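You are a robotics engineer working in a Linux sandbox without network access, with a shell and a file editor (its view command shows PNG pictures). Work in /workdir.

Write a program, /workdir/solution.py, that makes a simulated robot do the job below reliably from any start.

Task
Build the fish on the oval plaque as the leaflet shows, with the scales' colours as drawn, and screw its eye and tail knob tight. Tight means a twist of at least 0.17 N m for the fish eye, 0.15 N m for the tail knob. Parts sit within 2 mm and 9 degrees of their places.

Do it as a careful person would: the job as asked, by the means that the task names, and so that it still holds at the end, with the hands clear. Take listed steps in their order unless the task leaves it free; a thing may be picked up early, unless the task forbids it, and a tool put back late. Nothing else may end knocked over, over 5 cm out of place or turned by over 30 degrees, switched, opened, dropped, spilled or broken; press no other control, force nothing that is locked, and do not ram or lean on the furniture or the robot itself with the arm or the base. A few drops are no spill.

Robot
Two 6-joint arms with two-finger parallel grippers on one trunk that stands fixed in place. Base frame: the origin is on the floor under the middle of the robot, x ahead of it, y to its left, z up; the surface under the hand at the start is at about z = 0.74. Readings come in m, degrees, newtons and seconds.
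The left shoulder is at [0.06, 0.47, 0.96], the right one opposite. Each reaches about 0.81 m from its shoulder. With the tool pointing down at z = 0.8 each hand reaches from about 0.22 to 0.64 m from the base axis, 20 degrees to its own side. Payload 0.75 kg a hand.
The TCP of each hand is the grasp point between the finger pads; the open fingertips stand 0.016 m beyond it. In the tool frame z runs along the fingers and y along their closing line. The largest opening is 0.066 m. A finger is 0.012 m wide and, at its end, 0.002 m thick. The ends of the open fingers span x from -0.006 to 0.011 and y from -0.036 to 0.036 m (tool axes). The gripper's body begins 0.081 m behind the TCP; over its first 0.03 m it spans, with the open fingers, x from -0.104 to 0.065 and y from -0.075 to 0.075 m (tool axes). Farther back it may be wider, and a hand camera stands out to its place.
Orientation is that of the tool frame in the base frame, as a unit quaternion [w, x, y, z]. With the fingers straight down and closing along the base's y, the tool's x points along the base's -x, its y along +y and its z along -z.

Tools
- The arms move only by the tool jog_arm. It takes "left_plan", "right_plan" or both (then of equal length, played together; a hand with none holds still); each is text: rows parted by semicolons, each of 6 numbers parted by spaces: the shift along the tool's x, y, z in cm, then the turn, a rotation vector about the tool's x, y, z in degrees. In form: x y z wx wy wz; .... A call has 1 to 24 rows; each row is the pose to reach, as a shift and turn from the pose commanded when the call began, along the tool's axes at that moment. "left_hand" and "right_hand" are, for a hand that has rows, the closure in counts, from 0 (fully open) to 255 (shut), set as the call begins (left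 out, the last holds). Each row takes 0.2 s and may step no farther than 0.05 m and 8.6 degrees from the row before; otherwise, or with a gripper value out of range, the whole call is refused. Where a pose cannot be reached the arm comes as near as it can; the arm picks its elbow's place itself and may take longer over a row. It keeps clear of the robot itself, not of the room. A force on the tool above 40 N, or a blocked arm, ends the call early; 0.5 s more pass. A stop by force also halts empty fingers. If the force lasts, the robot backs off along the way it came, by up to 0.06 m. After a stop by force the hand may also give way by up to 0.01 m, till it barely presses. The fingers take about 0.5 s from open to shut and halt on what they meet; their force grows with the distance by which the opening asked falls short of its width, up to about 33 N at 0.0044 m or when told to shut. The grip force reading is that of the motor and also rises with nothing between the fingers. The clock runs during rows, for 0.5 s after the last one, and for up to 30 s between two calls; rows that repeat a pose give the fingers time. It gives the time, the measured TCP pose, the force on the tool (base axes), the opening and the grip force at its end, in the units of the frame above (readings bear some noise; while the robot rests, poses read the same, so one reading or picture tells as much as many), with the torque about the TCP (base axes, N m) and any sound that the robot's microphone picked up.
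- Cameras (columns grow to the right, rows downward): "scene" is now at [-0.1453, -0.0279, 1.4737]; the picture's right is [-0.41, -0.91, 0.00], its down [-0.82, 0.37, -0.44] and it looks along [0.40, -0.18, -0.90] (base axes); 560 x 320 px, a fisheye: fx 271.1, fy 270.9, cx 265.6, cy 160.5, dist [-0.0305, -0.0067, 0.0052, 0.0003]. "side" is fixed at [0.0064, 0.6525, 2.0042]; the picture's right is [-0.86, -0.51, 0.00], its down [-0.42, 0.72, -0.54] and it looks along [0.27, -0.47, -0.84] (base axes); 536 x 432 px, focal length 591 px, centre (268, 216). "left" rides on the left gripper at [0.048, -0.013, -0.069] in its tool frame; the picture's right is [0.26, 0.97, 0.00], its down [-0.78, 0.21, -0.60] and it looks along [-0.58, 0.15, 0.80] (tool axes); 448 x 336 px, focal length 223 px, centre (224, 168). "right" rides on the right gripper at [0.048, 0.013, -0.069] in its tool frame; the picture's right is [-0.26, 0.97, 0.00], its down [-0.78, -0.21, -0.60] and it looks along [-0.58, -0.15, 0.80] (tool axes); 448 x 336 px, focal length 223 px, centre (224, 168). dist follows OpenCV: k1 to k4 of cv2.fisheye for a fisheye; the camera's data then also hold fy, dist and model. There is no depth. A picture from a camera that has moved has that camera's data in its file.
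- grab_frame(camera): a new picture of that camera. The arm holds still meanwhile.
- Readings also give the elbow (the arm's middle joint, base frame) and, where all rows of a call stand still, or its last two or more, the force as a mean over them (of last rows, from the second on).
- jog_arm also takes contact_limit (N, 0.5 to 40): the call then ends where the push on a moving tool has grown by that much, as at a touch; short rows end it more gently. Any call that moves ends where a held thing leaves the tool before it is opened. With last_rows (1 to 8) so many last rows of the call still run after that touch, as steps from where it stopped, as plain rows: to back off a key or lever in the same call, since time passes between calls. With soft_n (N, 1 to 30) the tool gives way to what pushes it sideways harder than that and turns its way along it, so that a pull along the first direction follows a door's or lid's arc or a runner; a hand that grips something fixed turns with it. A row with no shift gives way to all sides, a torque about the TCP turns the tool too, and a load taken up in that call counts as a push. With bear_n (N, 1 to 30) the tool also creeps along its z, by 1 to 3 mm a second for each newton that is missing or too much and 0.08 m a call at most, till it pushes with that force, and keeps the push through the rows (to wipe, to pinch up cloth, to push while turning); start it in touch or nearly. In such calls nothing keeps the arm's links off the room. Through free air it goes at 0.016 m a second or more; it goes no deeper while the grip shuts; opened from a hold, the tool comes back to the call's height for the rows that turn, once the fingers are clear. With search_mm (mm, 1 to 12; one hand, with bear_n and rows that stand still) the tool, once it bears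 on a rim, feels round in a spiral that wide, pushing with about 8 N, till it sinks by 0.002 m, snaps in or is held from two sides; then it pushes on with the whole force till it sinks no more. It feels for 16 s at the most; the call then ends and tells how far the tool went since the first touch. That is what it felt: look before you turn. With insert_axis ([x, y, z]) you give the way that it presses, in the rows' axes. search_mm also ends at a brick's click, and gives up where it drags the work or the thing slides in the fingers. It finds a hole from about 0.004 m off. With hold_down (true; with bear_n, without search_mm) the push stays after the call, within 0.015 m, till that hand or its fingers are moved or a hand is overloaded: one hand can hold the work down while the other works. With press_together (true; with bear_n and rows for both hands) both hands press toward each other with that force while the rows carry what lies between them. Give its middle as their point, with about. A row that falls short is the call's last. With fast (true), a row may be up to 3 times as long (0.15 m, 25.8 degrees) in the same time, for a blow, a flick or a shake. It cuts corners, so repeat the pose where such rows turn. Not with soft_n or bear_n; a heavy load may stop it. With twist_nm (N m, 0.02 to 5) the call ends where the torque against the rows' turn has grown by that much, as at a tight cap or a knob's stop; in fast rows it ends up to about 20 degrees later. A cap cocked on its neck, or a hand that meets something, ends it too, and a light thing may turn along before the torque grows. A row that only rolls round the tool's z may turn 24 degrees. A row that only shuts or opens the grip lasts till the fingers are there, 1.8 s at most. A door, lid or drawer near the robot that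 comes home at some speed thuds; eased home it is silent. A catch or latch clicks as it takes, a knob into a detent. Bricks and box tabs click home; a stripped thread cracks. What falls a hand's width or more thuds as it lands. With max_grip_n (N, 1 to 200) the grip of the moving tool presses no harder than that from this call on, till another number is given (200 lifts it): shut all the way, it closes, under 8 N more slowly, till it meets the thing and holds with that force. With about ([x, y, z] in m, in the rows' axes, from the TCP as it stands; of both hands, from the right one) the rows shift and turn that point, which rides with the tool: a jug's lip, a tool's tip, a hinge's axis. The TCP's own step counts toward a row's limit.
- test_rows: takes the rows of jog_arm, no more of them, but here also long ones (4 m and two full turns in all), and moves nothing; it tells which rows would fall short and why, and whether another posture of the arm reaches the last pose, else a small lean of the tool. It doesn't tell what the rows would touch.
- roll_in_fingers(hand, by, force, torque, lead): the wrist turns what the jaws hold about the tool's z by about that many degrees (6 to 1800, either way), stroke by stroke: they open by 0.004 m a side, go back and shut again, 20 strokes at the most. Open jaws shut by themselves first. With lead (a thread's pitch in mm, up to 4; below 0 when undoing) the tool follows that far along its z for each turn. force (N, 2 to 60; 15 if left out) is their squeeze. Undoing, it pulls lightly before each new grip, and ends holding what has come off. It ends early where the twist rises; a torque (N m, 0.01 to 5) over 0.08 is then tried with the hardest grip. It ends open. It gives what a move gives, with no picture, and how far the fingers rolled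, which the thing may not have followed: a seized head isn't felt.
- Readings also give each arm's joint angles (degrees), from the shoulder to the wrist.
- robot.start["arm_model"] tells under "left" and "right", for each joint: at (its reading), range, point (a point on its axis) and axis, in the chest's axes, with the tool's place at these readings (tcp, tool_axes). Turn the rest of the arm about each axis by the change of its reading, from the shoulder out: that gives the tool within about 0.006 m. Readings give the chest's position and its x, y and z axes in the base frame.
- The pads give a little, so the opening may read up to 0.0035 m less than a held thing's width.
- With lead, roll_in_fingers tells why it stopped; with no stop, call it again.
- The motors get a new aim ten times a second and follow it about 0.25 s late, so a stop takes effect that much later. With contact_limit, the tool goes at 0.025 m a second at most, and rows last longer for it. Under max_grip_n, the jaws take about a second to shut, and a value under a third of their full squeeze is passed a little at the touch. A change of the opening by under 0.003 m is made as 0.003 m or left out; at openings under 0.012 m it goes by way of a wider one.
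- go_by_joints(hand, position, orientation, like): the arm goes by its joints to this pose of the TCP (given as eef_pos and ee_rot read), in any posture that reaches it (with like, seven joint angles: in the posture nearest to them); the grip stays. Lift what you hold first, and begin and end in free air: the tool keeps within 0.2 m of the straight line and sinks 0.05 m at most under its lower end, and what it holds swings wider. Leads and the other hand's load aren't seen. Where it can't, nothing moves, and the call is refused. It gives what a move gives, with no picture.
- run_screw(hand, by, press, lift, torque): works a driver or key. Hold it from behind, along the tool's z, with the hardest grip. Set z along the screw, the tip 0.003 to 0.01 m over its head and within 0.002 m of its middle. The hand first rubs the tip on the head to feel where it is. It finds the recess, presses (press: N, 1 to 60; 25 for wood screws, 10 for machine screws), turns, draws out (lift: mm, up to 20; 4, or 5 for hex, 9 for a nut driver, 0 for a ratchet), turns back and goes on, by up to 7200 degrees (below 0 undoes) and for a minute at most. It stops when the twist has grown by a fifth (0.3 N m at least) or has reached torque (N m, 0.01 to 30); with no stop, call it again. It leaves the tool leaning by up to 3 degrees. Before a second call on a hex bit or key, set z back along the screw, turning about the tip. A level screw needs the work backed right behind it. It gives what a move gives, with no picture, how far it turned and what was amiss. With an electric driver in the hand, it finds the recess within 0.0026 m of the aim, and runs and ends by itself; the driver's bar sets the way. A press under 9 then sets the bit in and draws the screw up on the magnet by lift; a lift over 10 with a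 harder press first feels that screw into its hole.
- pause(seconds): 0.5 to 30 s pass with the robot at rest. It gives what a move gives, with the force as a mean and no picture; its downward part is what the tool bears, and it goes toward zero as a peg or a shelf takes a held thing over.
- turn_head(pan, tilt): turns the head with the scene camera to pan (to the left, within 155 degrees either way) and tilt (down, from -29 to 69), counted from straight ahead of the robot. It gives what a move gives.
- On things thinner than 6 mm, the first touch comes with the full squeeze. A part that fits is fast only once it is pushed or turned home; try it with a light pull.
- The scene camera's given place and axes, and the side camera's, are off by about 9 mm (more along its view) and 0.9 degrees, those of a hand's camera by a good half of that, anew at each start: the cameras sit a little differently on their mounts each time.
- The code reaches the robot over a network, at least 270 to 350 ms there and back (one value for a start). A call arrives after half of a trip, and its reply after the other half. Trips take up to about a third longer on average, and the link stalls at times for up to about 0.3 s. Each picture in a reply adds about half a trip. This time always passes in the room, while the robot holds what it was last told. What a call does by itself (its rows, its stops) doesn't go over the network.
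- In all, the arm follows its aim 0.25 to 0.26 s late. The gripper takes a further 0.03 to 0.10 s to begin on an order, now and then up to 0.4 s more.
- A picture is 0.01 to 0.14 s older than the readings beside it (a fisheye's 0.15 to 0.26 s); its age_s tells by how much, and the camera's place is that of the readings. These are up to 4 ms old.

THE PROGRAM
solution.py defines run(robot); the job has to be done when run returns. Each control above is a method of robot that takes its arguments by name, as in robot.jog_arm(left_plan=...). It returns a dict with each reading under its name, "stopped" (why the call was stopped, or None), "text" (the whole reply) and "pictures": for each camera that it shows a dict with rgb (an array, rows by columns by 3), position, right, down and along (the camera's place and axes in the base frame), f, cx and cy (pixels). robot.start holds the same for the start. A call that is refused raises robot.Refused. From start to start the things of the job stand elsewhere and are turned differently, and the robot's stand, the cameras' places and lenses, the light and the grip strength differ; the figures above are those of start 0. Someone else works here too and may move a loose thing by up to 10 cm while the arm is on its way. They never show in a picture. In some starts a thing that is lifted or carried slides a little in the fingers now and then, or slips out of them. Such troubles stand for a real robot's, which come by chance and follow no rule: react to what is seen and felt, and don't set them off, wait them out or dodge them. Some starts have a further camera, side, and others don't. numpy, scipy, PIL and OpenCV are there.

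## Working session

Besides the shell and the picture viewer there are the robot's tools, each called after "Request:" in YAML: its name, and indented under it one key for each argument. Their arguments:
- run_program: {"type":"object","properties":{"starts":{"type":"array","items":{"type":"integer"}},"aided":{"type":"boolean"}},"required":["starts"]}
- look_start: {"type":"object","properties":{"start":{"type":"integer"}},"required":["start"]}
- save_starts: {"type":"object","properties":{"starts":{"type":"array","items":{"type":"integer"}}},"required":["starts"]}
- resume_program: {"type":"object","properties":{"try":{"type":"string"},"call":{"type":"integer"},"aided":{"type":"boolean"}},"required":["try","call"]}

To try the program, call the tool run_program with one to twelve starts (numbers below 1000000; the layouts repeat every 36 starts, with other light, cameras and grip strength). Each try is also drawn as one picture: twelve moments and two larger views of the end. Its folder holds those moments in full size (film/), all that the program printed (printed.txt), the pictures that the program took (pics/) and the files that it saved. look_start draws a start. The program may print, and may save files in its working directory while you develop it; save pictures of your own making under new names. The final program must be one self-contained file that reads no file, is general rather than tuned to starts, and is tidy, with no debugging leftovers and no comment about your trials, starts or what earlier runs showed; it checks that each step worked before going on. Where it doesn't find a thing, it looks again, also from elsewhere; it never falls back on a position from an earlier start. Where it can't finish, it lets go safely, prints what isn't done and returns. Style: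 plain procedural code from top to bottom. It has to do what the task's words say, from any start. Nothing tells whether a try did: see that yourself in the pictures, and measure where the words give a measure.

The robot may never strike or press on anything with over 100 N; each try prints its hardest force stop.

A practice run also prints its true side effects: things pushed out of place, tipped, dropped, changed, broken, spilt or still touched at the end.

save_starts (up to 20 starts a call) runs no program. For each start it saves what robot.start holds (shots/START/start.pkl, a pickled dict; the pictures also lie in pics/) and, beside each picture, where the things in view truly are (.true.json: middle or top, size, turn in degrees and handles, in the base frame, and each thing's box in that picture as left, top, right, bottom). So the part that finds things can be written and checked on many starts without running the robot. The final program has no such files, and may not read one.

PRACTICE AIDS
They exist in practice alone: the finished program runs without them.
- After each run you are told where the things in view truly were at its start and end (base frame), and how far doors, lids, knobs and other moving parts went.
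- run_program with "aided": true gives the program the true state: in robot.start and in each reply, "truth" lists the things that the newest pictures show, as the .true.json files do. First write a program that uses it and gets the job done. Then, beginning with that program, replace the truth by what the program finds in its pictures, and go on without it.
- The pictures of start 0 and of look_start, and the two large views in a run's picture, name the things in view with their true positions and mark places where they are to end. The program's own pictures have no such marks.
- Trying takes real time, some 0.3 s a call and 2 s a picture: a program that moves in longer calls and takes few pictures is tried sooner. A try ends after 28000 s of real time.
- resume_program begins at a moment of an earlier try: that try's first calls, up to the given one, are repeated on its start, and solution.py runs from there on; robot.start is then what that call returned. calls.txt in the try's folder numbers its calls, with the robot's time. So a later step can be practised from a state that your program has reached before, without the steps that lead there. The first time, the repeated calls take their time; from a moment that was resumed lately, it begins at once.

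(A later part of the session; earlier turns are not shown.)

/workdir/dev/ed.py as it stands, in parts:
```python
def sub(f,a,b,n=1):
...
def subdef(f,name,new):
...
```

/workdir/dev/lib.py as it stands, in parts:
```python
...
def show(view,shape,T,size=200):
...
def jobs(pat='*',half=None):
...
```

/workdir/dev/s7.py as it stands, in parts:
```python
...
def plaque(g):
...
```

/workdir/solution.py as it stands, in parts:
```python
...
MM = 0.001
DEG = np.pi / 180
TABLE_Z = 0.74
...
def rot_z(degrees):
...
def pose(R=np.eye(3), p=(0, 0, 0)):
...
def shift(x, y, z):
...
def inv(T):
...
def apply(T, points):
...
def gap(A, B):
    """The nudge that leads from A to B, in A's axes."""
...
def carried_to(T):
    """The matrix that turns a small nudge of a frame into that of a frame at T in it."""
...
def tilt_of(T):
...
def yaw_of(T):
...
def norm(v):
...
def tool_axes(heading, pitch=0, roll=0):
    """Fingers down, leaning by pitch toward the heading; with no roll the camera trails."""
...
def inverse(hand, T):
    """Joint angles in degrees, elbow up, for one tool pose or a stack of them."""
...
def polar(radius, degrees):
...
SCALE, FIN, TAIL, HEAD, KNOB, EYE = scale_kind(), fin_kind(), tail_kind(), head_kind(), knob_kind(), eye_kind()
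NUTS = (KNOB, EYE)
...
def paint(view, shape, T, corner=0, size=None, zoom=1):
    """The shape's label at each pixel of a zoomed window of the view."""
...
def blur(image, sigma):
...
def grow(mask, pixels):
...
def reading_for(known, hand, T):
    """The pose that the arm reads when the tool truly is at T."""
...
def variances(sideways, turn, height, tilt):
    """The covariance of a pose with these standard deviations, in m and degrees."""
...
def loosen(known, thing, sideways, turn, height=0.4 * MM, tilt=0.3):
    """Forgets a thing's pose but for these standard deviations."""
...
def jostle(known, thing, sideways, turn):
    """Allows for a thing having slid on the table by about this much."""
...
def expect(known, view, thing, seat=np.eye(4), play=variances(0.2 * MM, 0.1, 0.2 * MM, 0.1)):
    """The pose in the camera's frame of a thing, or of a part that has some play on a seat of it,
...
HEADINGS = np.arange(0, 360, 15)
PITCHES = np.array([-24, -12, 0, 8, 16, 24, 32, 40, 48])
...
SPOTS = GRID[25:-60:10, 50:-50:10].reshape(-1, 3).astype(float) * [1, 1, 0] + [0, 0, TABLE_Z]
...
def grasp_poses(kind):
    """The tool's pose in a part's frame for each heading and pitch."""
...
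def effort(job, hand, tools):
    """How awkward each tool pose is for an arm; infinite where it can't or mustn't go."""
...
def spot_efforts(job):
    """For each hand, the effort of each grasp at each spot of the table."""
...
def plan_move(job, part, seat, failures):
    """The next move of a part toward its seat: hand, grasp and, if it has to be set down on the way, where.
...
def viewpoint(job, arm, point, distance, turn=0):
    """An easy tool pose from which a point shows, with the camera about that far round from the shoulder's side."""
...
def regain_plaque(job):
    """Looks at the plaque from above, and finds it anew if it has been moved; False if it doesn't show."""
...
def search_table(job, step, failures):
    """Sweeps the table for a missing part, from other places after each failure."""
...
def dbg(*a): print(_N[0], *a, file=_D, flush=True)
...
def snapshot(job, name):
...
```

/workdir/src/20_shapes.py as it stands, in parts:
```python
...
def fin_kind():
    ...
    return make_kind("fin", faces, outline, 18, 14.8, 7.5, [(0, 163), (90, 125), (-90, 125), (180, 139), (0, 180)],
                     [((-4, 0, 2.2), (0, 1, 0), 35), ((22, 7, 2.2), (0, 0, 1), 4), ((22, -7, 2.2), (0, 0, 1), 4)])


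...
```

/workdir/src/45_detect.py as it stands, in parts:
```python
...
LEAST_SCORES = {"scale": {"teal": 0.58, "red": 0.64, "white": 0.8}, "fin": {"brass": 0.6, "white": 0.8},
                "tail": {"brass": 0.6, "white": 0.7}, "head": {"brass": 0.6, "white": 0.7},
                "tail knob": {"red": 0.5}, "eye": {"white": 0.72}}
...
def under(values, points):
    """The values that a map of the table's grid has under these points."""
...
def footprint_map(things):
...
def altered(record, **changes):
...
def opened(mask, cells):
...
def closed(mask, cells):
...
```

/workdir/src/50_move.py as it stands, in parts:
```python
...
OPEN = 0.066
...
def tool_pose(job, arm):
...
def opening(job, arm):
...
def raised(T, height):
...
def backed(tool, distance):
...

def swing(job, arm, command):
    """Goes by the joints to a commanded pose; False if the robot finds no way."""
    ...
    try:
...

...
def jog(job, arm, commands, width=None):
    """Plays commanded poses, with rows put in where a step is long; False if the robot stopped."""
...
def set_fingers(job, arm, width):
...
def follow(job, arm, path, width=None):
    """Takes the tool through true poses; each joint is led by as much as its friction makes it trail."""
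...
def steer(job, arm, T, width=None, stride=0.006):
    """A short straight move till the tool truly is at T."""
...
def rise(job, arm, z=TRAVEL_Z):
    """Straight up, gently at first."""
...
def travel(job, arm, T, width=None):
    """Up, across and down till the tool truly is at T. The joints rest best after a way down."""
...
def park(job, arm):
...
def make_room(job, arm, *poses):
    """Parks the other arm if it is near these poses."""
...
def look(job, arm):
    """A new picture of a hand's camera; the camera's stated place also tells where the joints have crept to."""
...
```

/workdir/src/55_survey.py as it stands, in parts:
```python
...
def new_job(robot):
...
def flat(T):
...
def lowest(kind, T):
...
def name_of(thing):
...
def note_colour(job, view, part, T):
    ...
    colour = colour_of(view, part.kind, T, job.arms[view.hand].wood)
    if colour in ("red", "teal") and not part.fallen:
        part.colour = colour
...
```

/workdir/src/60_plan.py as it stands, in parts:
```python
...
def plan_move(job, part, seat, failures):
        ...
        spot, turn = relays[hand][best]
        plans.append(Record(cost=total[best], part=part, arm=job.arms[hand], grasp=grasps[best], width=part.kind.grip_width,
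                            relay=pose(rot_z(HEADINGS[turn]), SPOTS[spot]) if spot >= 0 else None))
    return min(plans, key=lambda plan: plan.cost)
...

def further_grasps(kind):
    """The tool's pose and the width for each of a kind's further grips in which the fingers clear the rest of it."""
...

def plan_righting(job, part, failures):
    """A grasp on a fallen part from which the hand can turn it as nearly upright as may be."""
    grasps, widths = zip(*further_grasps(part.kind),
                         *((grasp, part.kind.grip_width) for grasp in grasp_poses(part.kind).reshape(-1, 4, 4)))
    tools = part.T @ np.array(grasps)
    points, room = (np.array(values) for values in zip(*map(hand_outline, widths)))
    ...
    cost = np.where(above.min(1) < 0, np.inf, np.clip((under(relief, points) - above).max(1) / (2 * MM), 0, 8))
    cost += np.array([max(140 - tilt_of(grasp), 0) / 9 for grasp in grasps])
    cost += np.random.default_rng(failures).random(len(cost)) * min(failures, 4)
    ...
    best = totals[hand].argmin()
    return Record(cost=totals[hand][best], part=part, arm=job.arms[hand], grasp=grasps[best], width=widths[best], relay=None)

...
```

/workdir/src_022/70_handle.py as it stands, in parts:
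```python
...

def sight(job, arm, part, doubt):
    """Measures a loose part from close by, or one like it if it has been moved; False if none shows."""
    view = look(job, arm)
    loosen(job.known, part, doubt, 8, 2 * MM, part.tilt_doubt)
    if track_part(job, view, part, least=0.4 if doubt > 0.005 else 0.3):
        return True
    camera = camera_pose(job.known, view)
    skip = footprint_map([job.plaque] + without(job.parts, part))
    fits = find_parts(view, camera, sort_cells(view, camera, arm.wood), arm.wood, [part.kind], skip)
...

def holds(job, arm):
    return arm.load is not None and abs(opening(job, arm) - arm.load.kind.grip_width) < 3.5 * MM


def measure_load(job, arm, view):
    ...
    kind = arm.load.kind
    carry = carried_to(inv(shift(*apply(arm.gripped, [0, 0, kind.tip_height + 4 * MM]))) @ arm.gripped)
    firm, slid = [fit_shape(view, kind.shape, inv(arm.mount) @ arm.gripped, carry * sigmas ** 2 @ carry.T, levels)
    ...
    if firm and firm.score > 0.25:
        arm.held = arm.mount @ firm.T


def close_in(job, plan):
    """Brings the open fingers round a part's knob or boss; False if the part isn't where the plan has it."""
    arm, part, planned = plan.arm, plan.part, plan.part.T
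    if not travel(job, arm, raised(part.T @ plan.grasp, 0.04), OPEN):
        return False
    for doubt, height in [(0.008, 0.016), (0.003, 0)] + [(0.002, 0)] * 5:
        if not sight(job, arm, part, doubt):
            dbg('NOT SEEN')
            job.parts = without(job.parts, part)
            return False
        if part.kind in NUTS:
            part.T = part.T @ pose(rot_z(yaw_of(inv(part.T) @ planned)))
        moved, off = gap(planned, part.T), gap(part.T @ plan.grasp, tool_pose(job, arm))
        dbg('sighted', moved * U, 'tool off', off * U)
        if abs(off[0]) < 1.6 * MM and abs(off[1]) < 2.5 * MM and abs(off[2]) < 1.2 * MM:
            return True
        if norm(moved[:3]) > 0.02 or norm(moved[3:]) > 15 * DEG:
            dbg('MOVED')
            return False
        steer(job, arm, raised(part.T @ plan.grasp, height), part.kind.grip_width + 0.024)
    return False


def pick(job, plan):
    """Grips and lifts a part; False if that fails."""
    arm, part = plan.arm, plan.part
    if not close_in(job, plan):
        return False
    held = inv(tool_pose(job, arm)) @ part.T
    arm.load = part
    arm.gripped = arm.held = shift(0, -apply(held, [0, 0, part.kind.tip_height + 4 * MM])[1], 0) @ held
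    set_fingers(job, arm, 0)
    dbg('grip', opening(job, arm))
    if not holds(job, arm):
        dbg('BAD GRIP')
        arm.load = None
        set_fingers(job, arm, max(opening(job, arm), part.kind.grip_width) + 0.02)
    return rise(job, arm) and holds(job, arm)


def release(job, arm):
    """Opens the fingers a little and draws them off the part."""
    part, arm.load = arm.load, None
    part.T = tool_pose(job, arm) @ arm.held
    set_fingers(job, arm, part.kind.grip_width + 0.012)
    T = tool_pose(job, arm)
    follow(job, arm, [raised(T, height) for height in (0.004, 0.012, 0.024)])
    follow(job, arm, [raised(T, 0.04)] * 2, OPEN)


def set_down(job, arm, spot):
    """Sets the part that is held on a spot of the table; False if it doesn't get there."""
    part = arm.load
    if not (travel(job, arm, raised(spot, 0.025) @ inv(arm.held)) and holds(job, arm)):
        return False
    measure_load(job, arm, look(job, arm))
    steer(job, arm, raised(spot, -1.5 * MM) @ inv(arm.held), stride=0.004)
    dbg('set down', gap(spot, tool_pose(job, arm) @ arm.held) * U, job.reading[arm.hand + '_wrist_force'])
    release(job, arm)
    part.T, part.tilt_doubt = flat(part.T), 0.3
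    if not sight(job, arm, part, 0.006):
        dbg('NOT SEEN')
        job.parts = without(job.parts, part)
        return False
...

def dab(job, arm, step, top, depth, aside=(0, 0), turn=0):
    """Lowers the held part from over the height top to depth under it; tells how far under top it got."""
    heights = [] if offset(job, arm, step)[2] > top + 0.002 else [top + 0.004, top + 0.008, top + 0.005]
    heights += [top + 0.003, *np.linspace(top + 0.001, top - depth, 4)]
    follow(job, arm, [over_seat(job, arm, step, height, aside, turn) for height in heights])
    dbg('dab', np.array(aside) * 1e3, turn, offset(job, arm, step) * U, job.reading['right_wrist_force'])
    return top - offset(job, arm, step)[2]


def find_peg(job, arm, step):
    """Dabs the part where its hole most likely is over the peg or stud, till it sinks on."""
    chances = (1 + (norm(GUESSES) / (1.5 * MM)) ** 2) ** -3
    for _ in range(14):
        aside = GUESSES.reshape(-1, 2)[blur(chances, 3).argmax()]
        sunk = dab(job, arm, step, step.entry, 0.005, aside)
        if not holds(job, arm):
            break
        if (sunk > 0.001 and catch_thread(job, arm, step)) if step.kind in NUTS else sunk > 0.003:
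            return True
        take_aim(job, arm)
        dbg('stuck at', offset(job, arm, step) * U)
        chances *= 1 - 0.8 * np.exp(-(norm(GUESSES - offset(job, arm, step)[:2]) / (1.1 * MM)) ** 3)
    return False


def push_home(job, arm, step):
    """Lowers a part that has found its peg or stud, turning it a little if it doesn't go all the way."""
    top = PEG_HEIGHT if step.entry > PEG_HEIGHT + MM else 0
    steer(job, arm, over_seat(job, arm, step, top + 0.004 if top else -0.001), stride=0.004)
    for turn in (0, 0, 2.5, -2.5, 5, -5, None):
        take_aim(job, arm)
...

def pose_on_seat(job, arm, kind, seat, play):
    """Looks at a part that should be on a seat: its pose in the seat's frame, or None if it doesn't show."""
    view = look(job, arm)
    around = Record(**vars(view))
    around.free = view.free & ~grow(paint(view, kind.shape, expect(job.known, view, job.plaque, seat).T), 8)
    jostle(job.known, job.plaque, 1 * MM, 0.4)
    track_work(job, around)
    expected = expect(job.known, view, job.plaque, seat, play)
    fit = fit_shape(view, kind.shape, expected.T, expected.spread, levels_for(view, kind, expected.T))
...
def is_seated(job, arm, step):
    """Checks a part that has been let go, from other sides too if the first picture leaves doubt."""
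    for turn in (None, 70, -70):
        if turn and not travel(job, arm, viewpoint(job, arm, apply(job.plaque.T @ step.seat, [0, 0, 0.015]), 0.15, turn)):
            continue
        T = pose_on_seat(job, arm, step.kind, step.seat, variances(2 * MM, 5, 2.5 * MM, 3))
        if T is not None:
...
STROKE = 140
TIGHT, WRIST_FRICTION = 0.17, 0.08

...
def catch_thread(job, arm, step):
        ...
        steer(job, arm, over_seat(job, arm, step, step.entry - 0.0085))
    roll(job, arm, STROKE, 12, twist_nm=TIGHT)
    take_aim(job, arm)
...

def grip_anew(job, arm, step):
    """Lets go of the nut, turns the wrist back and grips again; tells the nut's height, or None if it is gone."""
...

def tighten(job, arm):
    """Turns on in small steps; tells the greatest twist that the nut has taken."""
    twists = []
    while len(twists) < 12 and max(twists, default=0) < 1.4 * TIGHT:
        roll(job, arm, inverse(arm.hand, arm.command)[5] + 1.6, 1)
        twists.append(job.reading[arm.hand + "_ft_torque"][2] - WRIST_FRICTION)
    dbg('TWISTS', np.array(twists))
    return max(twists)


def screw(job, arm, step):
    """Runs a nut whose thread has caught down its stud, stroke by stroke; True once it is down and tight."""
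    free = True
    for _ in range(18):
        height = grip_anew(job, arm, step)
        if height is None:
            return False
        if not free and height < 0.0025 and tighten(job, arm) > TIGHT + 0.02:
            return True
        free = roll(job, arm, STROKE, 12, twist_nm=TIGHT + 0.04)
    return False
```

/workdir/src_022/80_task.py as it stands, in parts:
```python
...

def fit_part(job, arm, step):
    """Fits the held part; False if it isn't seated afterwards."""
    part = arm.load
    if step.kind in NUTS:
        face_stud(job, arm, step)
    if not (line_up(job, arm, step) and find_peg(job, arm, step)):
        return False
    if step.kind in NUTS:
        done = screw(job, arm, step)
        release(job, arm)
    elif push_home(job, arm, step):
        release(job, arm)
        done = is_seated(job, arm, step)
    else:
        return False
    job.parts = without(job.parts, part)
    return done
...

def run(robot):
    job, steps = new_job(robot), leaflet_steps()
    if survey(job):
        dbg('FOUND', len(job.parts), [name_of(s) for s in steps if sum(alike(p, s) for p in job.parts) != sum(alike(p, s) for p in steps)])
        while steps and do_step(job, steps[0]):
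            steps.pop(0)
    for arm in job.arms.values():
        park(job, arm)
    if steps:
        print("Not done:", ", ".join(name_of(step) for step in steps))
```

View /workdir/v/a.png

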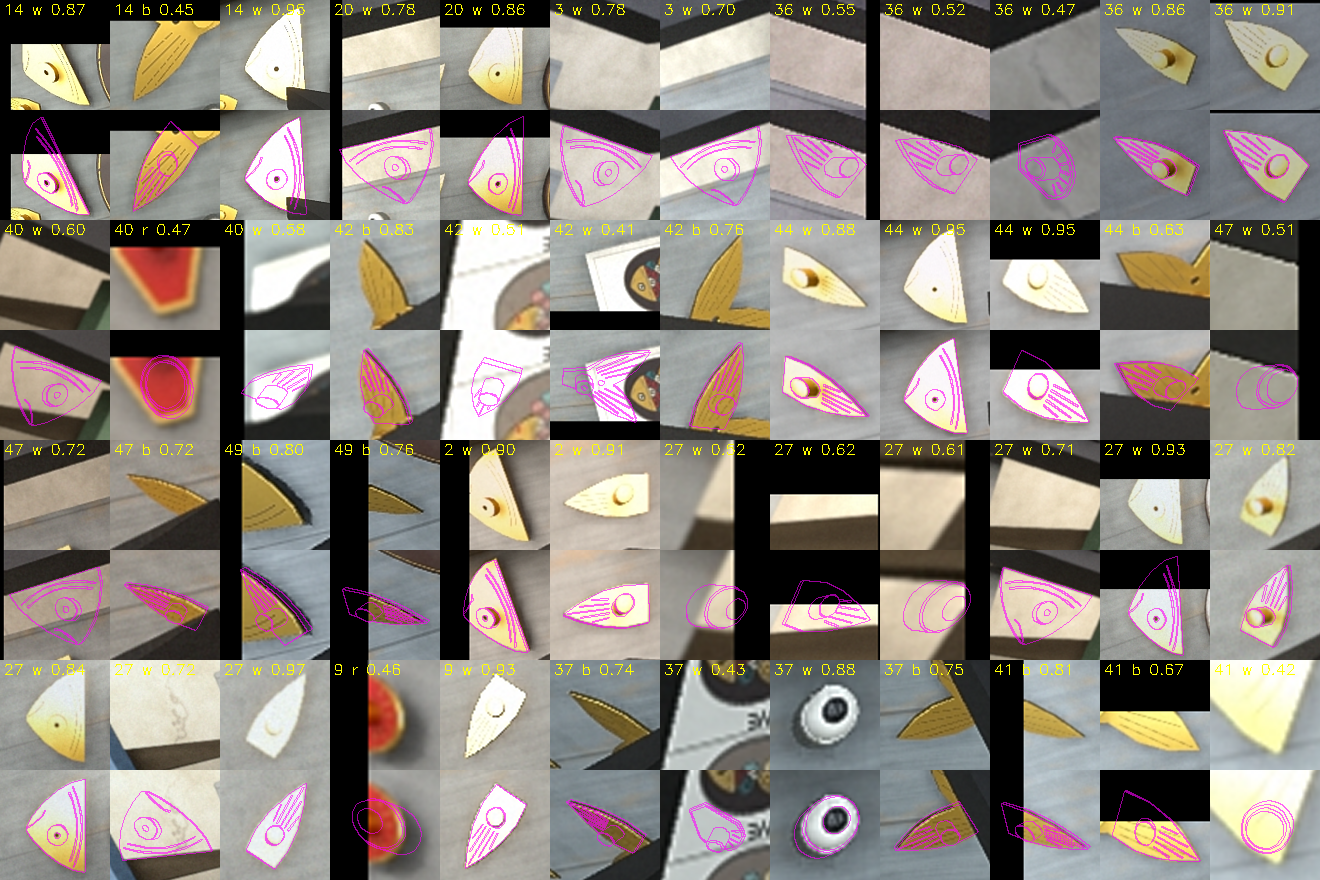

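```bash
cd /workdir && cat > /tmp/e.py <<'E'
exec(open('/workdir/dev/ed.py').read())
sub('src/45_detect.py','"white": 0.7}','"white": 0.82}',0)
f='src/70_handle.py'
subdef(f,'sight','''
def sight(job, arm, part, doubt):
    """Measures a loose part from close by; False if it doesn't show within about that doubt."""
    view = look(job, arm)
    part.T = raised(part.T, max(0, TABLE_Z - lowest(part.kind, part.T))) if part.fallen else flat(part.T)
    loosen(job.known, part, doubt, 8, 2 * MM, 0.7 * doubt / MM if part.fallen else 0.3)
    return track_part(job, view, part, least=0.4 if doubt > 0.005 else 0.3)
''')
subdef(f,'holds','''
def holds(job, arm):
    return arm.load is not None and abs(opening(job, arm) - arm.width) < 2.4 * MM + 0.1 * arm.width
''')
sub(f,'carried_to(inv(shift(*apply(arm.gripped, [0, 0, kind.tip_height + 4 * MM]))) @ arm.gripped)','carried_to(shift(*-PAD) @ arm.gripped)')
sub(f,'''        arm.held = arm.mount @ firm.T
''','''        arm.held = arm.mount @ firm.T
        note_colour(job, view, arm.load, firm.T)
''')
sub('src/55_survey.py','if colour in ("red", "teal") and not part.fallen:','if colour in ("red", "teal") and part.colour == "white" and not part.fallen:')
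subdef(f,'close_in','''
def close_in(job, plan):
    """Brings the open fingers round a part; False if it isn't where the plan has it."""
    arm, part, planned = plan.arm, plan.part, plan.part.T
    if not travel(job, arm, backed(part.T @ plan.grasp, 0.04), OPEN):
        return False
    for count, (doubt, distance) in enumerate([(0.008, 0.016), (0.003, 0)] + [(0.002, 0)] * 5):
        if not sight(job, arm, part, doubt):
            dbg('NOT SEEN')
            return False
        if part.kind in NUTS:
            part.T = part.T @ pose(rot_z(yaw_of(inv(part.T) @ planned)))
        moved, off = gap(planned, part.T), gap(part.T @ plan.grasp, tool_pose(job, arm))
        dbg('sighted', moved * U, 'tool off', off * U)
        if (np.abs(off[:3]) < np.array([1.6, 2.5, 1.2]) * MM * max(1 + part.fallen / 2, count / 3)).all():
            return True
        tool = backed(part.T @ plan.grasp, distance)
        if norm(moved[:3]) > 0.02 or norm(moved[3:]) > 18 * DEG or not in_reach(job, arm, tool):
            dbg('MOVED')
            return False
        if not steer(job, arm, tool, plan.width + LEEWAY):
            return False
    return False
''')
sub('src/50_move.py','def swing(','''def in_reach(job, arm, T):
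    return inverse(arm.hand, reading_for(job.known, arm.hand, T))[2] > 26


def swing(''')
subdef(f,'pick','''
def pick(job, plan):
    """Grips and lifts a part; False if that fails."""
    arm, part = plan.arm, plan.part
    if not close_in(job, plan):
        steer(job, arm, backed(tool_pose(job, arm), 0.02))
        return False
    held = inv(tool_pose(job, arm)) @ part.T
    arm.load, arm.width = part, plan.width
    arm.gripped = arm.held = shift(0, -apply(held @ plan.grasp, PAD)[1], 0) @ held
    set_fingers(job, arm, 0)
    dbg('grip', opening(job, arm), plan.width)
    if not holds(job, arm):
        dbg('BAD GRIP')
        release(job, arm)
    return rise(job, arm) and holds(job, arm)
''')
subdef(f,'release','''
def release(job, arm):
    """Opens the fingers a little and draws them off the part."""
    part, arm.load = arm.load, None
    part.T = tool_pose(job, arm) @ arm.held
    set_fingers(job, arm, max(opening(job, arm), arm.width) + 0.012)
    T = tool_pose(job, arm)
    follow(job, arm, [backed(T, distance) for distance in (0.004, 0.012, 0.024)])
    follow(job, arm, [backed(T, 0.04)] * 2, OPEN)
''')
subdef(f,'set_down','''
def set_down(job, arm, spot):
    """Sets the part that is held on the table in this pose; True if it is seen to stand there."""
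    part = arm.load
    if not (travel(job, arm, raised(spot, 0.025) @ inv(arm.held)) and holds(job, arm)):
        return False
    measure_load(job, arm, look(job, arm))
    steer(job, arm, raised(spot, -1.5 * MM) @ inv(arm.held), stride=0.004)
    dbg('set down', gap(spot, tool_pose(job, arm) @ arm.held) * U, job.reading[arm.hand + '_wrist_force'])
    release(job, arm)
    part.fallen = False
    return sight(job, arm, part, 0.006)
''')
subdef(f,'line_up','''
def hover(job, arm, step, top, aside=(0, 0)):
    """Comes down in two measured steps till the held part is just over the height top."""
    for height in (0.013, 0.004):
        steer(job, arm, over_seat(job, arm, step, top + height, aside), stride=0.004)
        take_aim(job, arm)
        dbg('aim', offset(job, arm, step) * U, 'held', arm.held[:3, 3] * 1e3)


def line_up(job, arm, step):
    """Brings the held part over its peg or stud; False if it is gone or the plaque can't be found."""
    for _ in range(3):
        if travel(job, arm, over_seat(job, arm, step, step.entry + 0.025)) and take_aim(job, arm):
            return True
        dbg('LINE UP FAILED')
        if not (holds(job, arm) and regain_plaque(job)):
            break
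    return False
''')
subdef(f,'dab','''
def dab(job, arm, step, top, depth, aside=(0, 0), turn=0):
    """Lowers the held part from over the height top to depth under it; tells how far under top it got."""
    heights = [] if offset(job, arm, step)[2] > top + 0.002 else [top + 0.004, top + 0.008, top + 0.005]
    heights += [top + 0.003, *np.linspace(top + 0.001, top - depth, 4)]
    follow(job, arm, [over_seat(job, arm, step, height, aside, turn) for height in heights])
    dbg('dab', np.array(aside) * 1e3, turn, offset(job, arm, step) * U, job.reading['right_wrist_force'])
    return top - offset(job, arm, step)[2]


def wiggle(job, arm):
    """Rocks the tool to all sides, keeping its push."""
    sides = np.r_[polar(2.2 * MM, np.array([0, 0, 180, 180, 90, 90, 270, 270, 45, 45, 225, 225, 135, 135, 315, 315])), [[0, 0]]]
    jog(job, arm, [shift(x, y, 0) @ arm.command for x, y in sides])
''')
subdef(f,'find_peg','''
def find_peg(job, arm, step):
    """Dabs the part where its hole most likely is over the peg or stud, till it sinks on."""
    chances = (1 + (norm(GUESSES) / (1.7 * MM)) ** 2) ** -3
    for _ in range(10):
        aside = GUESSES.reshape(-1, 2)[blur(chances, 3).argmax()]
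        hover(job, arm, step, step.entry, aside)
        if not (holds(job, arm) and alike(arm.load, step)):
            break
        needed = 0.001 if step.kind in NUTS else 0.0033
        if dab(job, arm, step, step.entry, 0.005, aside) < needed:
            chances *= 1 - 0.9 * np.exp(-(norm(GUESSES - offset(job, arm, step)[:2]) / (1.2 * MM)) ** 3)
            wiggle(job, arm)
            dbg('wiggled', offset(job, arm, step) * U, job.reading['right_wrist_force'])
        sunk = step.entry - offset(job, arm, step)[2] > 0.9 * needed
        if sunk and holds(job, arm) and (step.kind not in NUTS or catch_thread(job, arm, step)):
            return True
        dbg('stuck')
        chances *= 1 - 0.6 * np.exp(-(norm(GUESSES - aside) / (1.2 * MM)) ** 3)
    return False
''')
sub(f,'''    around = Record(**vars(view))
    around.free = view.free & ~grow(paint(view, kind.shape, expect(job.known, view, job.plaque, seat).T), 8)
    jostle(job.known, job.plaque, 1 * MM, 0.4)
    track_work(job, around)
''','''    hidden = grow(paint(view, kind.shape, expect(job.known, view, job.plaque, seat).T), 8)
    jostle(job.known, job.plaque, 1 * MM, 0.4)
    track_work(job, altered(view, free=view.free & ~hidden))
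''')
sub(f,'''def pose_on_seat(job, arm, kind, seat, play):
    """Looks at a part that should be on a seat: its pose in the seat's frame, or None if it doesn't show."""
    view = look(job, arm)
''','''def pose_on_seat(job, view, kind, seat, play):
    """The pose, in its seat's frame, of a part that should be on that seat; None if it doesn't show."""
''')
sub(f,'''    for turn in (None, 70, -70):
        if turn and not travel(job, arm, viewpoint(job, arm, apply(job.plaque.T @ step.seat, [0, 0, 0.015]), 0.15, turn)):
            continue
        T = pose_on_seat(job, arm, step.kind,''','''    for side in (None, 70, -70):
        view = look_at(job, arm, apply(job.plaque.T @ step.seat, [0, 0, 0.015]), 0.15, side) if side else look(job, arm)
        T = view and pose_on_seat(job, view, step.kind,''')
sub(f,'''TIGHT, WRIST_FRICTION = 0.17, 0.08''','''SNUG, TIGHT, WRIST_FRICTION = 0.15, 0.17, 0.08''')
sub(f,'twist_nm=TIGHT)','twist_nm=SNUG)')
subdef(f,'grip_anew','''
def grip_anew(job, arm, step, pad_x):
    """Lets go of the nut, turns the wrist back and grips it this far along the pads; tells the nut's height."""
    nut, arm.load = arm.load, None
    set_fingers(job, arm, arm.width + 0.016)
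    if norm(offset(job, arm, step)[:2]) > 0.004:
        travel(job, arm, over_seat(job, arm, step, 0.02))
    roll(job, arm, -STROKE)
    T = pose_on_seat(job, look(job, arm), nut.kind, step.seat @ shift(0, 0, 0.002), variances(0.4 * MM, 1, 3 * MM, 1))
    arm.load, arm.held = nut, inv(grasp_poses(nut.kind)[0, PITCHES == 0][0] @ shift(-pad_x, 0, -0.8 * MM))
    face_stud(job, arm, step)
    height = min(offset(job, arm, step)[2], 0.004) if T is None else T[2, 3] + 0.002
    aim = np.clip(height - 0.4 * MM, 0, 0.006)
    for _ in range(4):
        off = offset(job, arm, step)
        if norm(off[:2]) < 1.3 * MM and abs(off[2] - aim) < 1 * MM and norm(off[3:5]) < 1.5 * DEG:
            break
        steer(job, arm, over_seat(job, arm, step, aim))
    set_fingers(job, arm, 0)
    dbg('HEIGHT %.1f' % (height * 1e3), T is not None, offset(job, arm, step) * U, opening(job, arm))
    return height
''')
subdef(f,'tighten','''
def tighten(job, arm):
    """Turns on in small steps, far enough for the fingers to meet two flats; tells the greatest twist taken."""
    twists = [0]
    while len(twists) < 28 and max(twists) < 1.3 * TIGHT and holds(job, arm):
        roll(job, arm, inverse(arm.hand, arm.command)[5] + 1.9, 1)
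        twists.append(job.reading[arm.hand + "_ft_torque"][2] - WRIST_FRICTION)
        if max(twists) > 1.1 * TIGHT and twists[-1] < max(twists):
            break
    dbg('TWISTS', np.array(twists))
    return max(twists)
''')
subdef(f,'screw','''
def screw(job, arm, step):
    """Runs a nut whose thread has caught down its stud, stroke by stroke, and tightens it.

    Tells the greatest twist that it has taken at the bottom; None if the nut is gone.
    """
    snug, twists, misses = False, [], 0
    for _ in range(24):
        height = grip_anew(job, arm, step, 3 * MM if snug else 1 * MM)
        misses = 0 if holds(job, arm) else misses + 1
        if misses == 3:
            return None
        if misses:
            continue
        if snug and height < 0.0025:
            twists.append(tighten(job, arm))
            if twists[-1] > 1.1 * TIGHT or sum(twist > SNUG / 2 for twist in twists) == 5:
                break
            snug = twists[-1] > SNUG / 2
        else:
            snug = not snug and not roll(job, arm, STROKE, 12, twist_nm=SNUG)
    return max(twists, default=0)
''')
f='src/80_task.py'
subdef(f,'fit_part','''
def fit_part(job, arm, step):
    """Fits the held part; False if it isn't on its seat afterwards."""
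    if step.kind in NUTS:
        face_stud(job, arm, step)
    if not (line_up(job, arm, step) and find_peg(job, arm, step)):
        return False
    if step.kind in NUTS:
        step.twist = screw(job, arm, step)
        release(job, arm)
        return step.twist is not None
    if not push_home(job, arm, step):
        return False
    release(job, arm)
    return is_seated(job, arm, step)
''')
subdef(f,'recover','''
def put_by(job, arm, part):
    """Frees the hand of a part that is fallen or whose move has failed, and looks where and how that lies."""
    for _ in range(3):
        if holds(job, arm) and rise(job, arm) and holds(job, arm):
            measure_load(job, arm, look(job, arm))
            spot = resting_pose(job, arm)
            dbg('REST!', spot[:2, 3], 'tilt %.0f fall %.0f' % (tilt_of(spot), 1e3 * (lowest(part.kind, spot) - TABLE_Z)))
            make_room(job, arm, spot)
            set_down(job, arm, spot)
    if arm.load is not None:
        dbg('DROPPED', name_of(part))
        release(job, arm)
    job.parts = without(job.parts, part)
    place = job.lost[part.kind.name] = flat(part.T)[:3, 3]
    for side in (0, 100, -100):
        if look_over(job, place, side, part.kind):
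            break
''')
subdef(f,'do_step','''
def next_plan(job, step, failures):
    """What to move next: what has fallen on the plaque, else the step's part, else a fallen one; None if nothing."""
    fallen = [part for part in job.parts if part.fallen and failures % 6 < 5]
    for parts in ([part for part in fallen if lies_within(part, job.plaque)],
                  [part for part in job.parts if alike(part, step) and not part.fallen],
                  [part for part in fallen if part.kind is step.kind], fallen):
        plans = [plan_righting(job, part, failures) if part.fallen else plan_move(job, part, step.seat, failures)
                 for part in parts]
        if any(np.isfinite(plan.cost) for plan in plans):
            return min(plans, key=lambda plan: plan.cost)
    return None


def do_step(job, step):
    """Brings a part to its seat, by way of the table where one grasp can't do it."""
    failures = searches = 0
    for _ in range(24):
        snapshot(job, 'job_%d.pkl' % _N[0])
        plan = next_plan(job, step, failures)
        if plan is None:
            dbg('SEARCH', name_of(step))
            searches += not search_table(job, step.kind, searches)
            if searches == 3:
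                break
        else:
            arm, part = plan.arm, plan.part
            dbg('=====', name_of(part), part.T[:2, 3], arm.hand, '%.1f' % plan.cost, 'pitch %.0f' % (180 - tilt_of(plan.grasp)), plan.relay is not None and plan.relay[:2, 3], 't', job.reading['time'])
            make_room(job, arm, part.T, job.plaque.T @ step.seat if plan.relay is None else plan.relay)
            if pick(job, plan) and not part.fallen:
                if plan.relay is None and fit_part(job, arm, step):
                    job.parts = without(job.parts, part)
                    return True
                if plan.relay is not None and set_down(job, arm, plan.relay):
                    continue
            put_by(job, arm, part)
        failures += 1
    return False
''')
subdef(f,'run','''
def run(robot):
    job = new_job(robot)
    if survey(job):
        dbg('FOUND', len(job.parts), [name_of(s) for s in job.steps if sum(alike(p, s) for p in job.parts) != sum(alike(p, s) for p in job.steps)])
        while job.steps and do_step(job, job.steps[0]):
            job.fitted.append(job.steps.pop(0))
    for arm in job.arms.values():
        park(job, arm)
    undone = [f"fit the {name_of(step)}" for step in job.steps]
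    undone += [f"tighten the {name_of(step)}" for step in job.fitted if step.kind in NUTS and step.twist < TIGHT]
    if undone:
        print("Not done:", ", ".join(undone))
''')
E
python3 /tmp/e.py; ./mk.sh; python3 dev/names.py solution.py; cat > dev/x11.py <<'E'
def run(robot):
    job = new_job(robot); survey(job); rng = np.random.default_rng(int(robot.start['left_eef_pos'][0] * 1e4))
    for i in rng.permutation([3, 0, 17, 4, 18, 1, 6]):
        step = job.steps[i]
        plans = [plan_move(job, p, step.seat, 0) for p in job.parts if alike(p, step) and not p.fallen]
        plans = [p for p in plans if np.isfinite(p.cost)]
        if not plans: continue
        plan = plans[rng.integers(len(plans))]; arm, part = plan.arm, plan.part
        park(job, job.arms['left' if arm.hand == 'right' else 'right'])
        dbg('TRIAL!', name_of(part))
        if pick(job, plan):
            tools = np.array([pose(tool_axes(h, 85 if part.kind in (SCALE, FIN) else 60, r), s + [0, 0, 0.105]) for s in SPOTS[under(opened(job.table, 30) & ~grow(~closed(job.table, 30), 60) & ~footprint_map([job.plaque]), SPOTS)][::5] for h in HEADINGS for r in [rng.uniform(-40, 40)]])
            cost = effort(job, arm.hand, tools) + 100 * norm(tools[:, :2, 3] - part.T[:2, 3])
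            if np.isfinite(cost.min()):
                travel(job, arm, tools[cost.argmin()]); set_fingers(job, arm, OPEN); part.T = tool_pose(job, arm) @ arm.held; arm.load = None
        put_by(job, arm, part)
        for k in range(5):
            dbg('TRUE', [(t['name'], t['centre'], t['tilt']) for t in _TR[0] or [] if t['tilt'] > 3])
            snapshot(job, 'job_%d.pkl' % _N[0])
            plans = [plan_righting(job, p, k) for p in job.parts if p.fallen and p.kind is part.kind]
            if not plans: break
            plan = min(plans, key=lambda p: p.cost)
            dbg('RIGHT!', plan.arm.hand, '%.1f phi %.0f w %.0f' % (plan.cost, 180 - tilt_of(plan.grasp), plan.width * 1e3))
            if np.isinf(plan.cost): break
            make_room(job, plan.arm, plan.part.T); pick(job, plan); put_by(job, plan.arm, plan.part)
    for arm in job.arms.values(): park(job, arm)
E
cat > /tmp/a.py <<'E'
exec(open('/workdir/dev/lib.py').read())
rng=np.random.default_rng(0)
for run,job in jobs('021_start43'):
    job.spot_efforts=spot_efforts(job)
    for kind in (SCALE,FIN,EYE):
      for rest in kind.rests[1:]:
        out=[]
        for i in range(5):
            p0=[p for p in job.parts if p.kind is kind]; p=p0[rng.integers(len(p0))]; old=p.T; p.T=pose(rot_z(rng.uniform(0,360)),old[:3,3])@rest; p.fallen=True
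            t=time.time(); pl=plan_righting(job,p,0); t1=time.time()-t
            arm=pl.arm; arm.load=p; arm.held=inv(pl.grasp); arm.width=pl.width; arm.q=inverse(arm.hand,raised(p.T@pl.grasp,.06))
            R=resting_pose(job,arm); out.append('%.0f w%.0f phi%.0f>%.0f/%.0f'%(pl.cost,pl.width*1e3,180-tilt_of(pl.grasp),tilt_of(R),1e3*(lowest(kind,R)-TABLE_Z))); p.T=old
        print(kind.name,int(tilt_of(rest)),' | '.join(out),'%.1f %.1f'%(t1,time.time()-t))
E
python3 /tmp/a.py
```

```text
unused mass in sag_levers
unused x in turned
unused y in turned
unused middle in all_round
unused outline in all_round
unused slope in all_round
unused middle in make_kind
unused labels in coverage
unused colours in fit_shape
unused glare in fit_shape
unused good in fit_mount
unused edge in fit_mount
unused blade in finger_mask
unused loop in finger_mask
unused middle in table_hue
unused coarse in levels_for
unused pixels in levels_for
unused wood in colour_of
unused a in line
unused b in line
unused thing in without
unused plaque in silhouettes
unused free in track_work
unused board in measure_plaque
unused job in spot_efforts
unused crowded in plan_move
unused efforts in plan_move
unused width in hand_outline
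unused distance in viewpoint
unused job in missing_kinds
unused camera in unexplained
unused lift in identify
unused T in identify
unused kind in measure_load
unused carry in measure_load
unused step in next_plan
unused failures in next_plan
unused job in truth_of
never used: {'_cp', 'heading'}
scale 146 9 w39 phi101>55/0 | 10 w14 phi116>65/0 | 12 w14 phi140>90/0 | 12 w14 phi140>90/0 | 9 w37 phi108>60/0 0.2 0.2
scale 138 9 w44 phi97>50/0 | 8 w44 phi104>55/0 | 8 w44 phi97>50/0 | 8 w44 phi104>55/0 | 8 w44 phi104>55/0 0.2 0.2
scale 138 8 w44 phi98>55/0 | 8 w44 phi104>60/1 | 8 w44 phi96>55/0 | 12 w14 phi140>90/0 | 9 w44 phi104>60/1 0.2 0.2
scale 140 8 w39 phi99>50/1 | 12 w14 phi140>90/0 | 8 w37 phi100>60/0 | 8 w39 phi92>50/0 | 8 w39 phi92>50/0 0.2 0.2
scale 180 13 w14 phi132>90/0 | 12 w14 phi132>85/0 | 12 w14 phi132>90/0 | 12 w13 phi132>85/0 | 12 w14 phi132>90/0 0.2 0.2
fin 163 14 w35 phi164>95/0 | 14 w35 phi156>95/2 | 11 w35 phi124>60/0 | 14 w35 phi164>100/9 | 14 w35 phi164>100/9 0.0 0.0
fin 125 7 w4 phi90>45/0 | 7 w4 phi90>50/0 | inf w35 phi180>0/198 | inf w35 phi180>0/198 | inf w35 phi180>0/198 0.0 0.0
fin 125 7 w4 phi90>55/0 | 7 w4 phi90>50/0 | 7 w4 phi90>45/0 | 7 w4 phi90>50/0 | 7 w4 phi90>50/0 0.0 0.1
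fin 139 8 w4 phi90>40/0 | 8 w4 phi90>40/0 | 8 w4 phi90>40/0 | 8 w4 phi90>40/0 | 11 w35 phi132>90/0 0.0 0.1
fin 180 13 w35 phi140>80/0 | 13 w35 phi140>90/0 | 13 w35 phi148>100/6 | 14 w35 phi156>100/25 | 14 w35 phi156>100/0 0.0 0.1
eye 90 3 w23 phi60>20/0 | 3 w23 phi52>15/0 | 8 w23 phi100>60/0 | 6 w23 phi84>40/0 | 3 w23 phi60>20/0 0.1 0.2
eye 180 13 w23 phi140>95/0 | 13 w23 phi140>95/0 | 13 w23 phi140>100/0 | 13 w23 phi140>100/0 | 13 w23 phi140>95/0 0.1 0.1
```

```bash
cd /workdir && cat > /tmp/e.py <<'E'
exec(open('/workdir/dev/ed.py').read())
sub('src/20_shapes.py','[((-4, 0, 2.2), (0, 1, 0), 35), ((22, 7, 2.2), (0, 0, 1), 4), ((22, -7, 2.2), (0, 0, 1), 4)]','[((-4, 0, 2.2), (0, 1, 0), 35)] + [((x, y, 2.2), (0, 0, 1), 4) for x, y in ((22, 7), (22, -7), (-18, 0))]')
f='src/60_plan.py'
subdef(f,'further_grasps','''
def fingers_clear(points, grasp, width):
    x, y, z = (apply(inv(grasp), points) - PAD).T
    return not ((np.abs(y) > width / 2) & (z < 5.5 * MM) & (np.abs(x) < 7.5 * MM - 0.3 * z)).any()


def all_grasps(kind):
    """Each way to grasp a kind: the tool's pose before the fingers shut and after, and the width.

    A plate can be pinched askew, since it turns flat between the fingers.
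    """
    for grasp in grasp_poses(kind).reshape(-1, 4, 4):
        yield grasp, grasp, kind.grip_width
    points = np.concatenate([kind.shape.points * [share, share, 1] for share in (1, 0.8, 0.6)])
    for middle, closing, width in kind.grips:
        for side in (1, -1):
            axes = Rotation.align_vectors([closing], [[0, side, 0]])[0].as_matrix()
            for turn in range(0, 360, 8):
                pads = pose(axes @ rot([0, turn * DEG, 0]), np.array(middle) * MM)
                for skew in range(-45, 46, 15) if width < 5 else [0]:
                    grasp, hold = (pads @ pose(rot([angle * DEG, 0, 0])) @ shift(*-PAD) for angle in (skew, 0))
                    if fingers_clear(points, hold, (width + 6) * MM) and fingers_clear(points, grasp, (width + 18) * MM):
                        yield grasp, hold, width * MM
''')
sub(f,'''    grasps, widths = zip(*further_grasps(part.kind),
                         *((grasp, part.kind.grip_width) for grasp in grasp_poses(part.kind).reshape(-1, 4, 4)))
''','''    grasps, holds, widths = zip(*all_grasps(part.kind))
''')
sub(f,'''np.array([max(140 - tilt_of(grasp), 0) / 9 for grasp in grasps])''','''[max(140 - tilt_of(hold), 0) / 9 + tilt_of(inv(grasp) @ hold) / 15 for grasp, hold in zip(grasps, holds)]''')
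sub(f,'''grasp=grasps[best], width=widths[best], relay=None)''','''grasp=grasps[best], hold=holds[best],
                  width=widths[best], relay=None)''')
sub(f,'''grasp=grasps[best], width=part.kind.grip_width,
''','''grasp=grasps[best], hold=grasps[best],
                            width=part.kind.grip_width,
''')
s=open('/workdir/'+f).read(); i=s.index('def plan_righting'); open('/workdir/'+f,'w').write(s[:i]+s[i:].replace('holds','shut'))
sub('src/70_handle.py','''    held = inv(tool_pose(job, arm)) @ part.T
''','''    miss = inv(tool_pose(job, arm)) @ part.T @ plan.grasp
''')
sub('src/70_handle.py','shift(0, -apply(held @ plan.grasp, PAD)[1], 0) @ held','shift(0, -apply(miss, PAD)[1], 0) @ miss @ inv(plan.hold)')
E
python3 /tmp/e.py; python3 /tmp/a.py; ./mk.sh dev/x11.py
```

```text
scale 146 9 w39 phi101>55/0 | 10 w14 phi116>65/0 | 11 w14 phi132>85/0 | 12 w14 phi140>90/0 | 9 w37 phi108>60/0 0.3 0.4
scale 138 9 w44 phi97>50/0 | 8 w44 phi104>55/0 | 8 w44 phi97>50/0 | 8 w44 phi104>55/0 | 8 w44 phi104>55/0 0.3 0.4
scale 138 8 w44 phi98>55/0 | 8 w44 phi104>60/1 | 8 w44 phi96>55/0 | 12 w14 phi140>90/0 | 9 w44 phi104>60/1 0.3 0.3
scale 140 8 w39 phi99>50/1 | 13 w14 phi140>90/0 | 8 w37 phi100>60/0 | 8 w39 phi92>50/0 | 8 w39 phi92>50/0 0.3 0.3
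scale 180 13 w37 phi139>90/0 | 12 w14 phi132>85/0 | 13 w40 phi138>95/0 | 12 w44 phi134>90/1 | 13 w42 phi137>95/0 0.3 0.3
fin 163 14 w35 phi164>95/0 | 12 w4 phi135>65/0 | 9 w4 phi120>55/0 | 10 w4 phi135>70/0 | 11 w4 phi135>70/0 0.2 0.2
fin 125 7 w4 phi90>45/0 | 7 w4 phi90>50/0 | 8 w4 phi120>80/0 | 8 w4 phi120>80/0 | 7 w4 phi105>65/0 0.2 0.2
fin 125 7 w4 phi90>55/0 | 7 w4 phi90>50/0 | 7 w4 phi90>45/0 | 7 w4 phi90>50/0 | 7 w4 phi90>50/0 0.2 0.2
fin 139 8 w4 phi90>40/0 | 8 w4 phi105>50/0 | 8 w4 phi90>40/0 | 8 w4 phi90>40/0 | 9 w4 phi120>60/0 0.2 0.2
fin 180 13 w35 phi140>80/0 | 13 w35 phi140>90/0 | 13 w35 phi148>100/6 | 14 w35 phi156>100/25 | 14 w35 phi156>100/0 0.2 0.2
eye 90 3 w23 phi60>20/0 | 3 w23 phi52>15/0 | 8 w23 phi100>60/0 | 6 w23 phi84>40/0 | 3 w23 phi60>20/0 0.2 0.2
eye 180 13 w23 phi140>100/0 | 13 w23 phi140>95/0 | 13 w23 phi140>100/0 | 13 w23 phi140>95/0 | 13 w23 phi140>95/0 0.2 0.2
```

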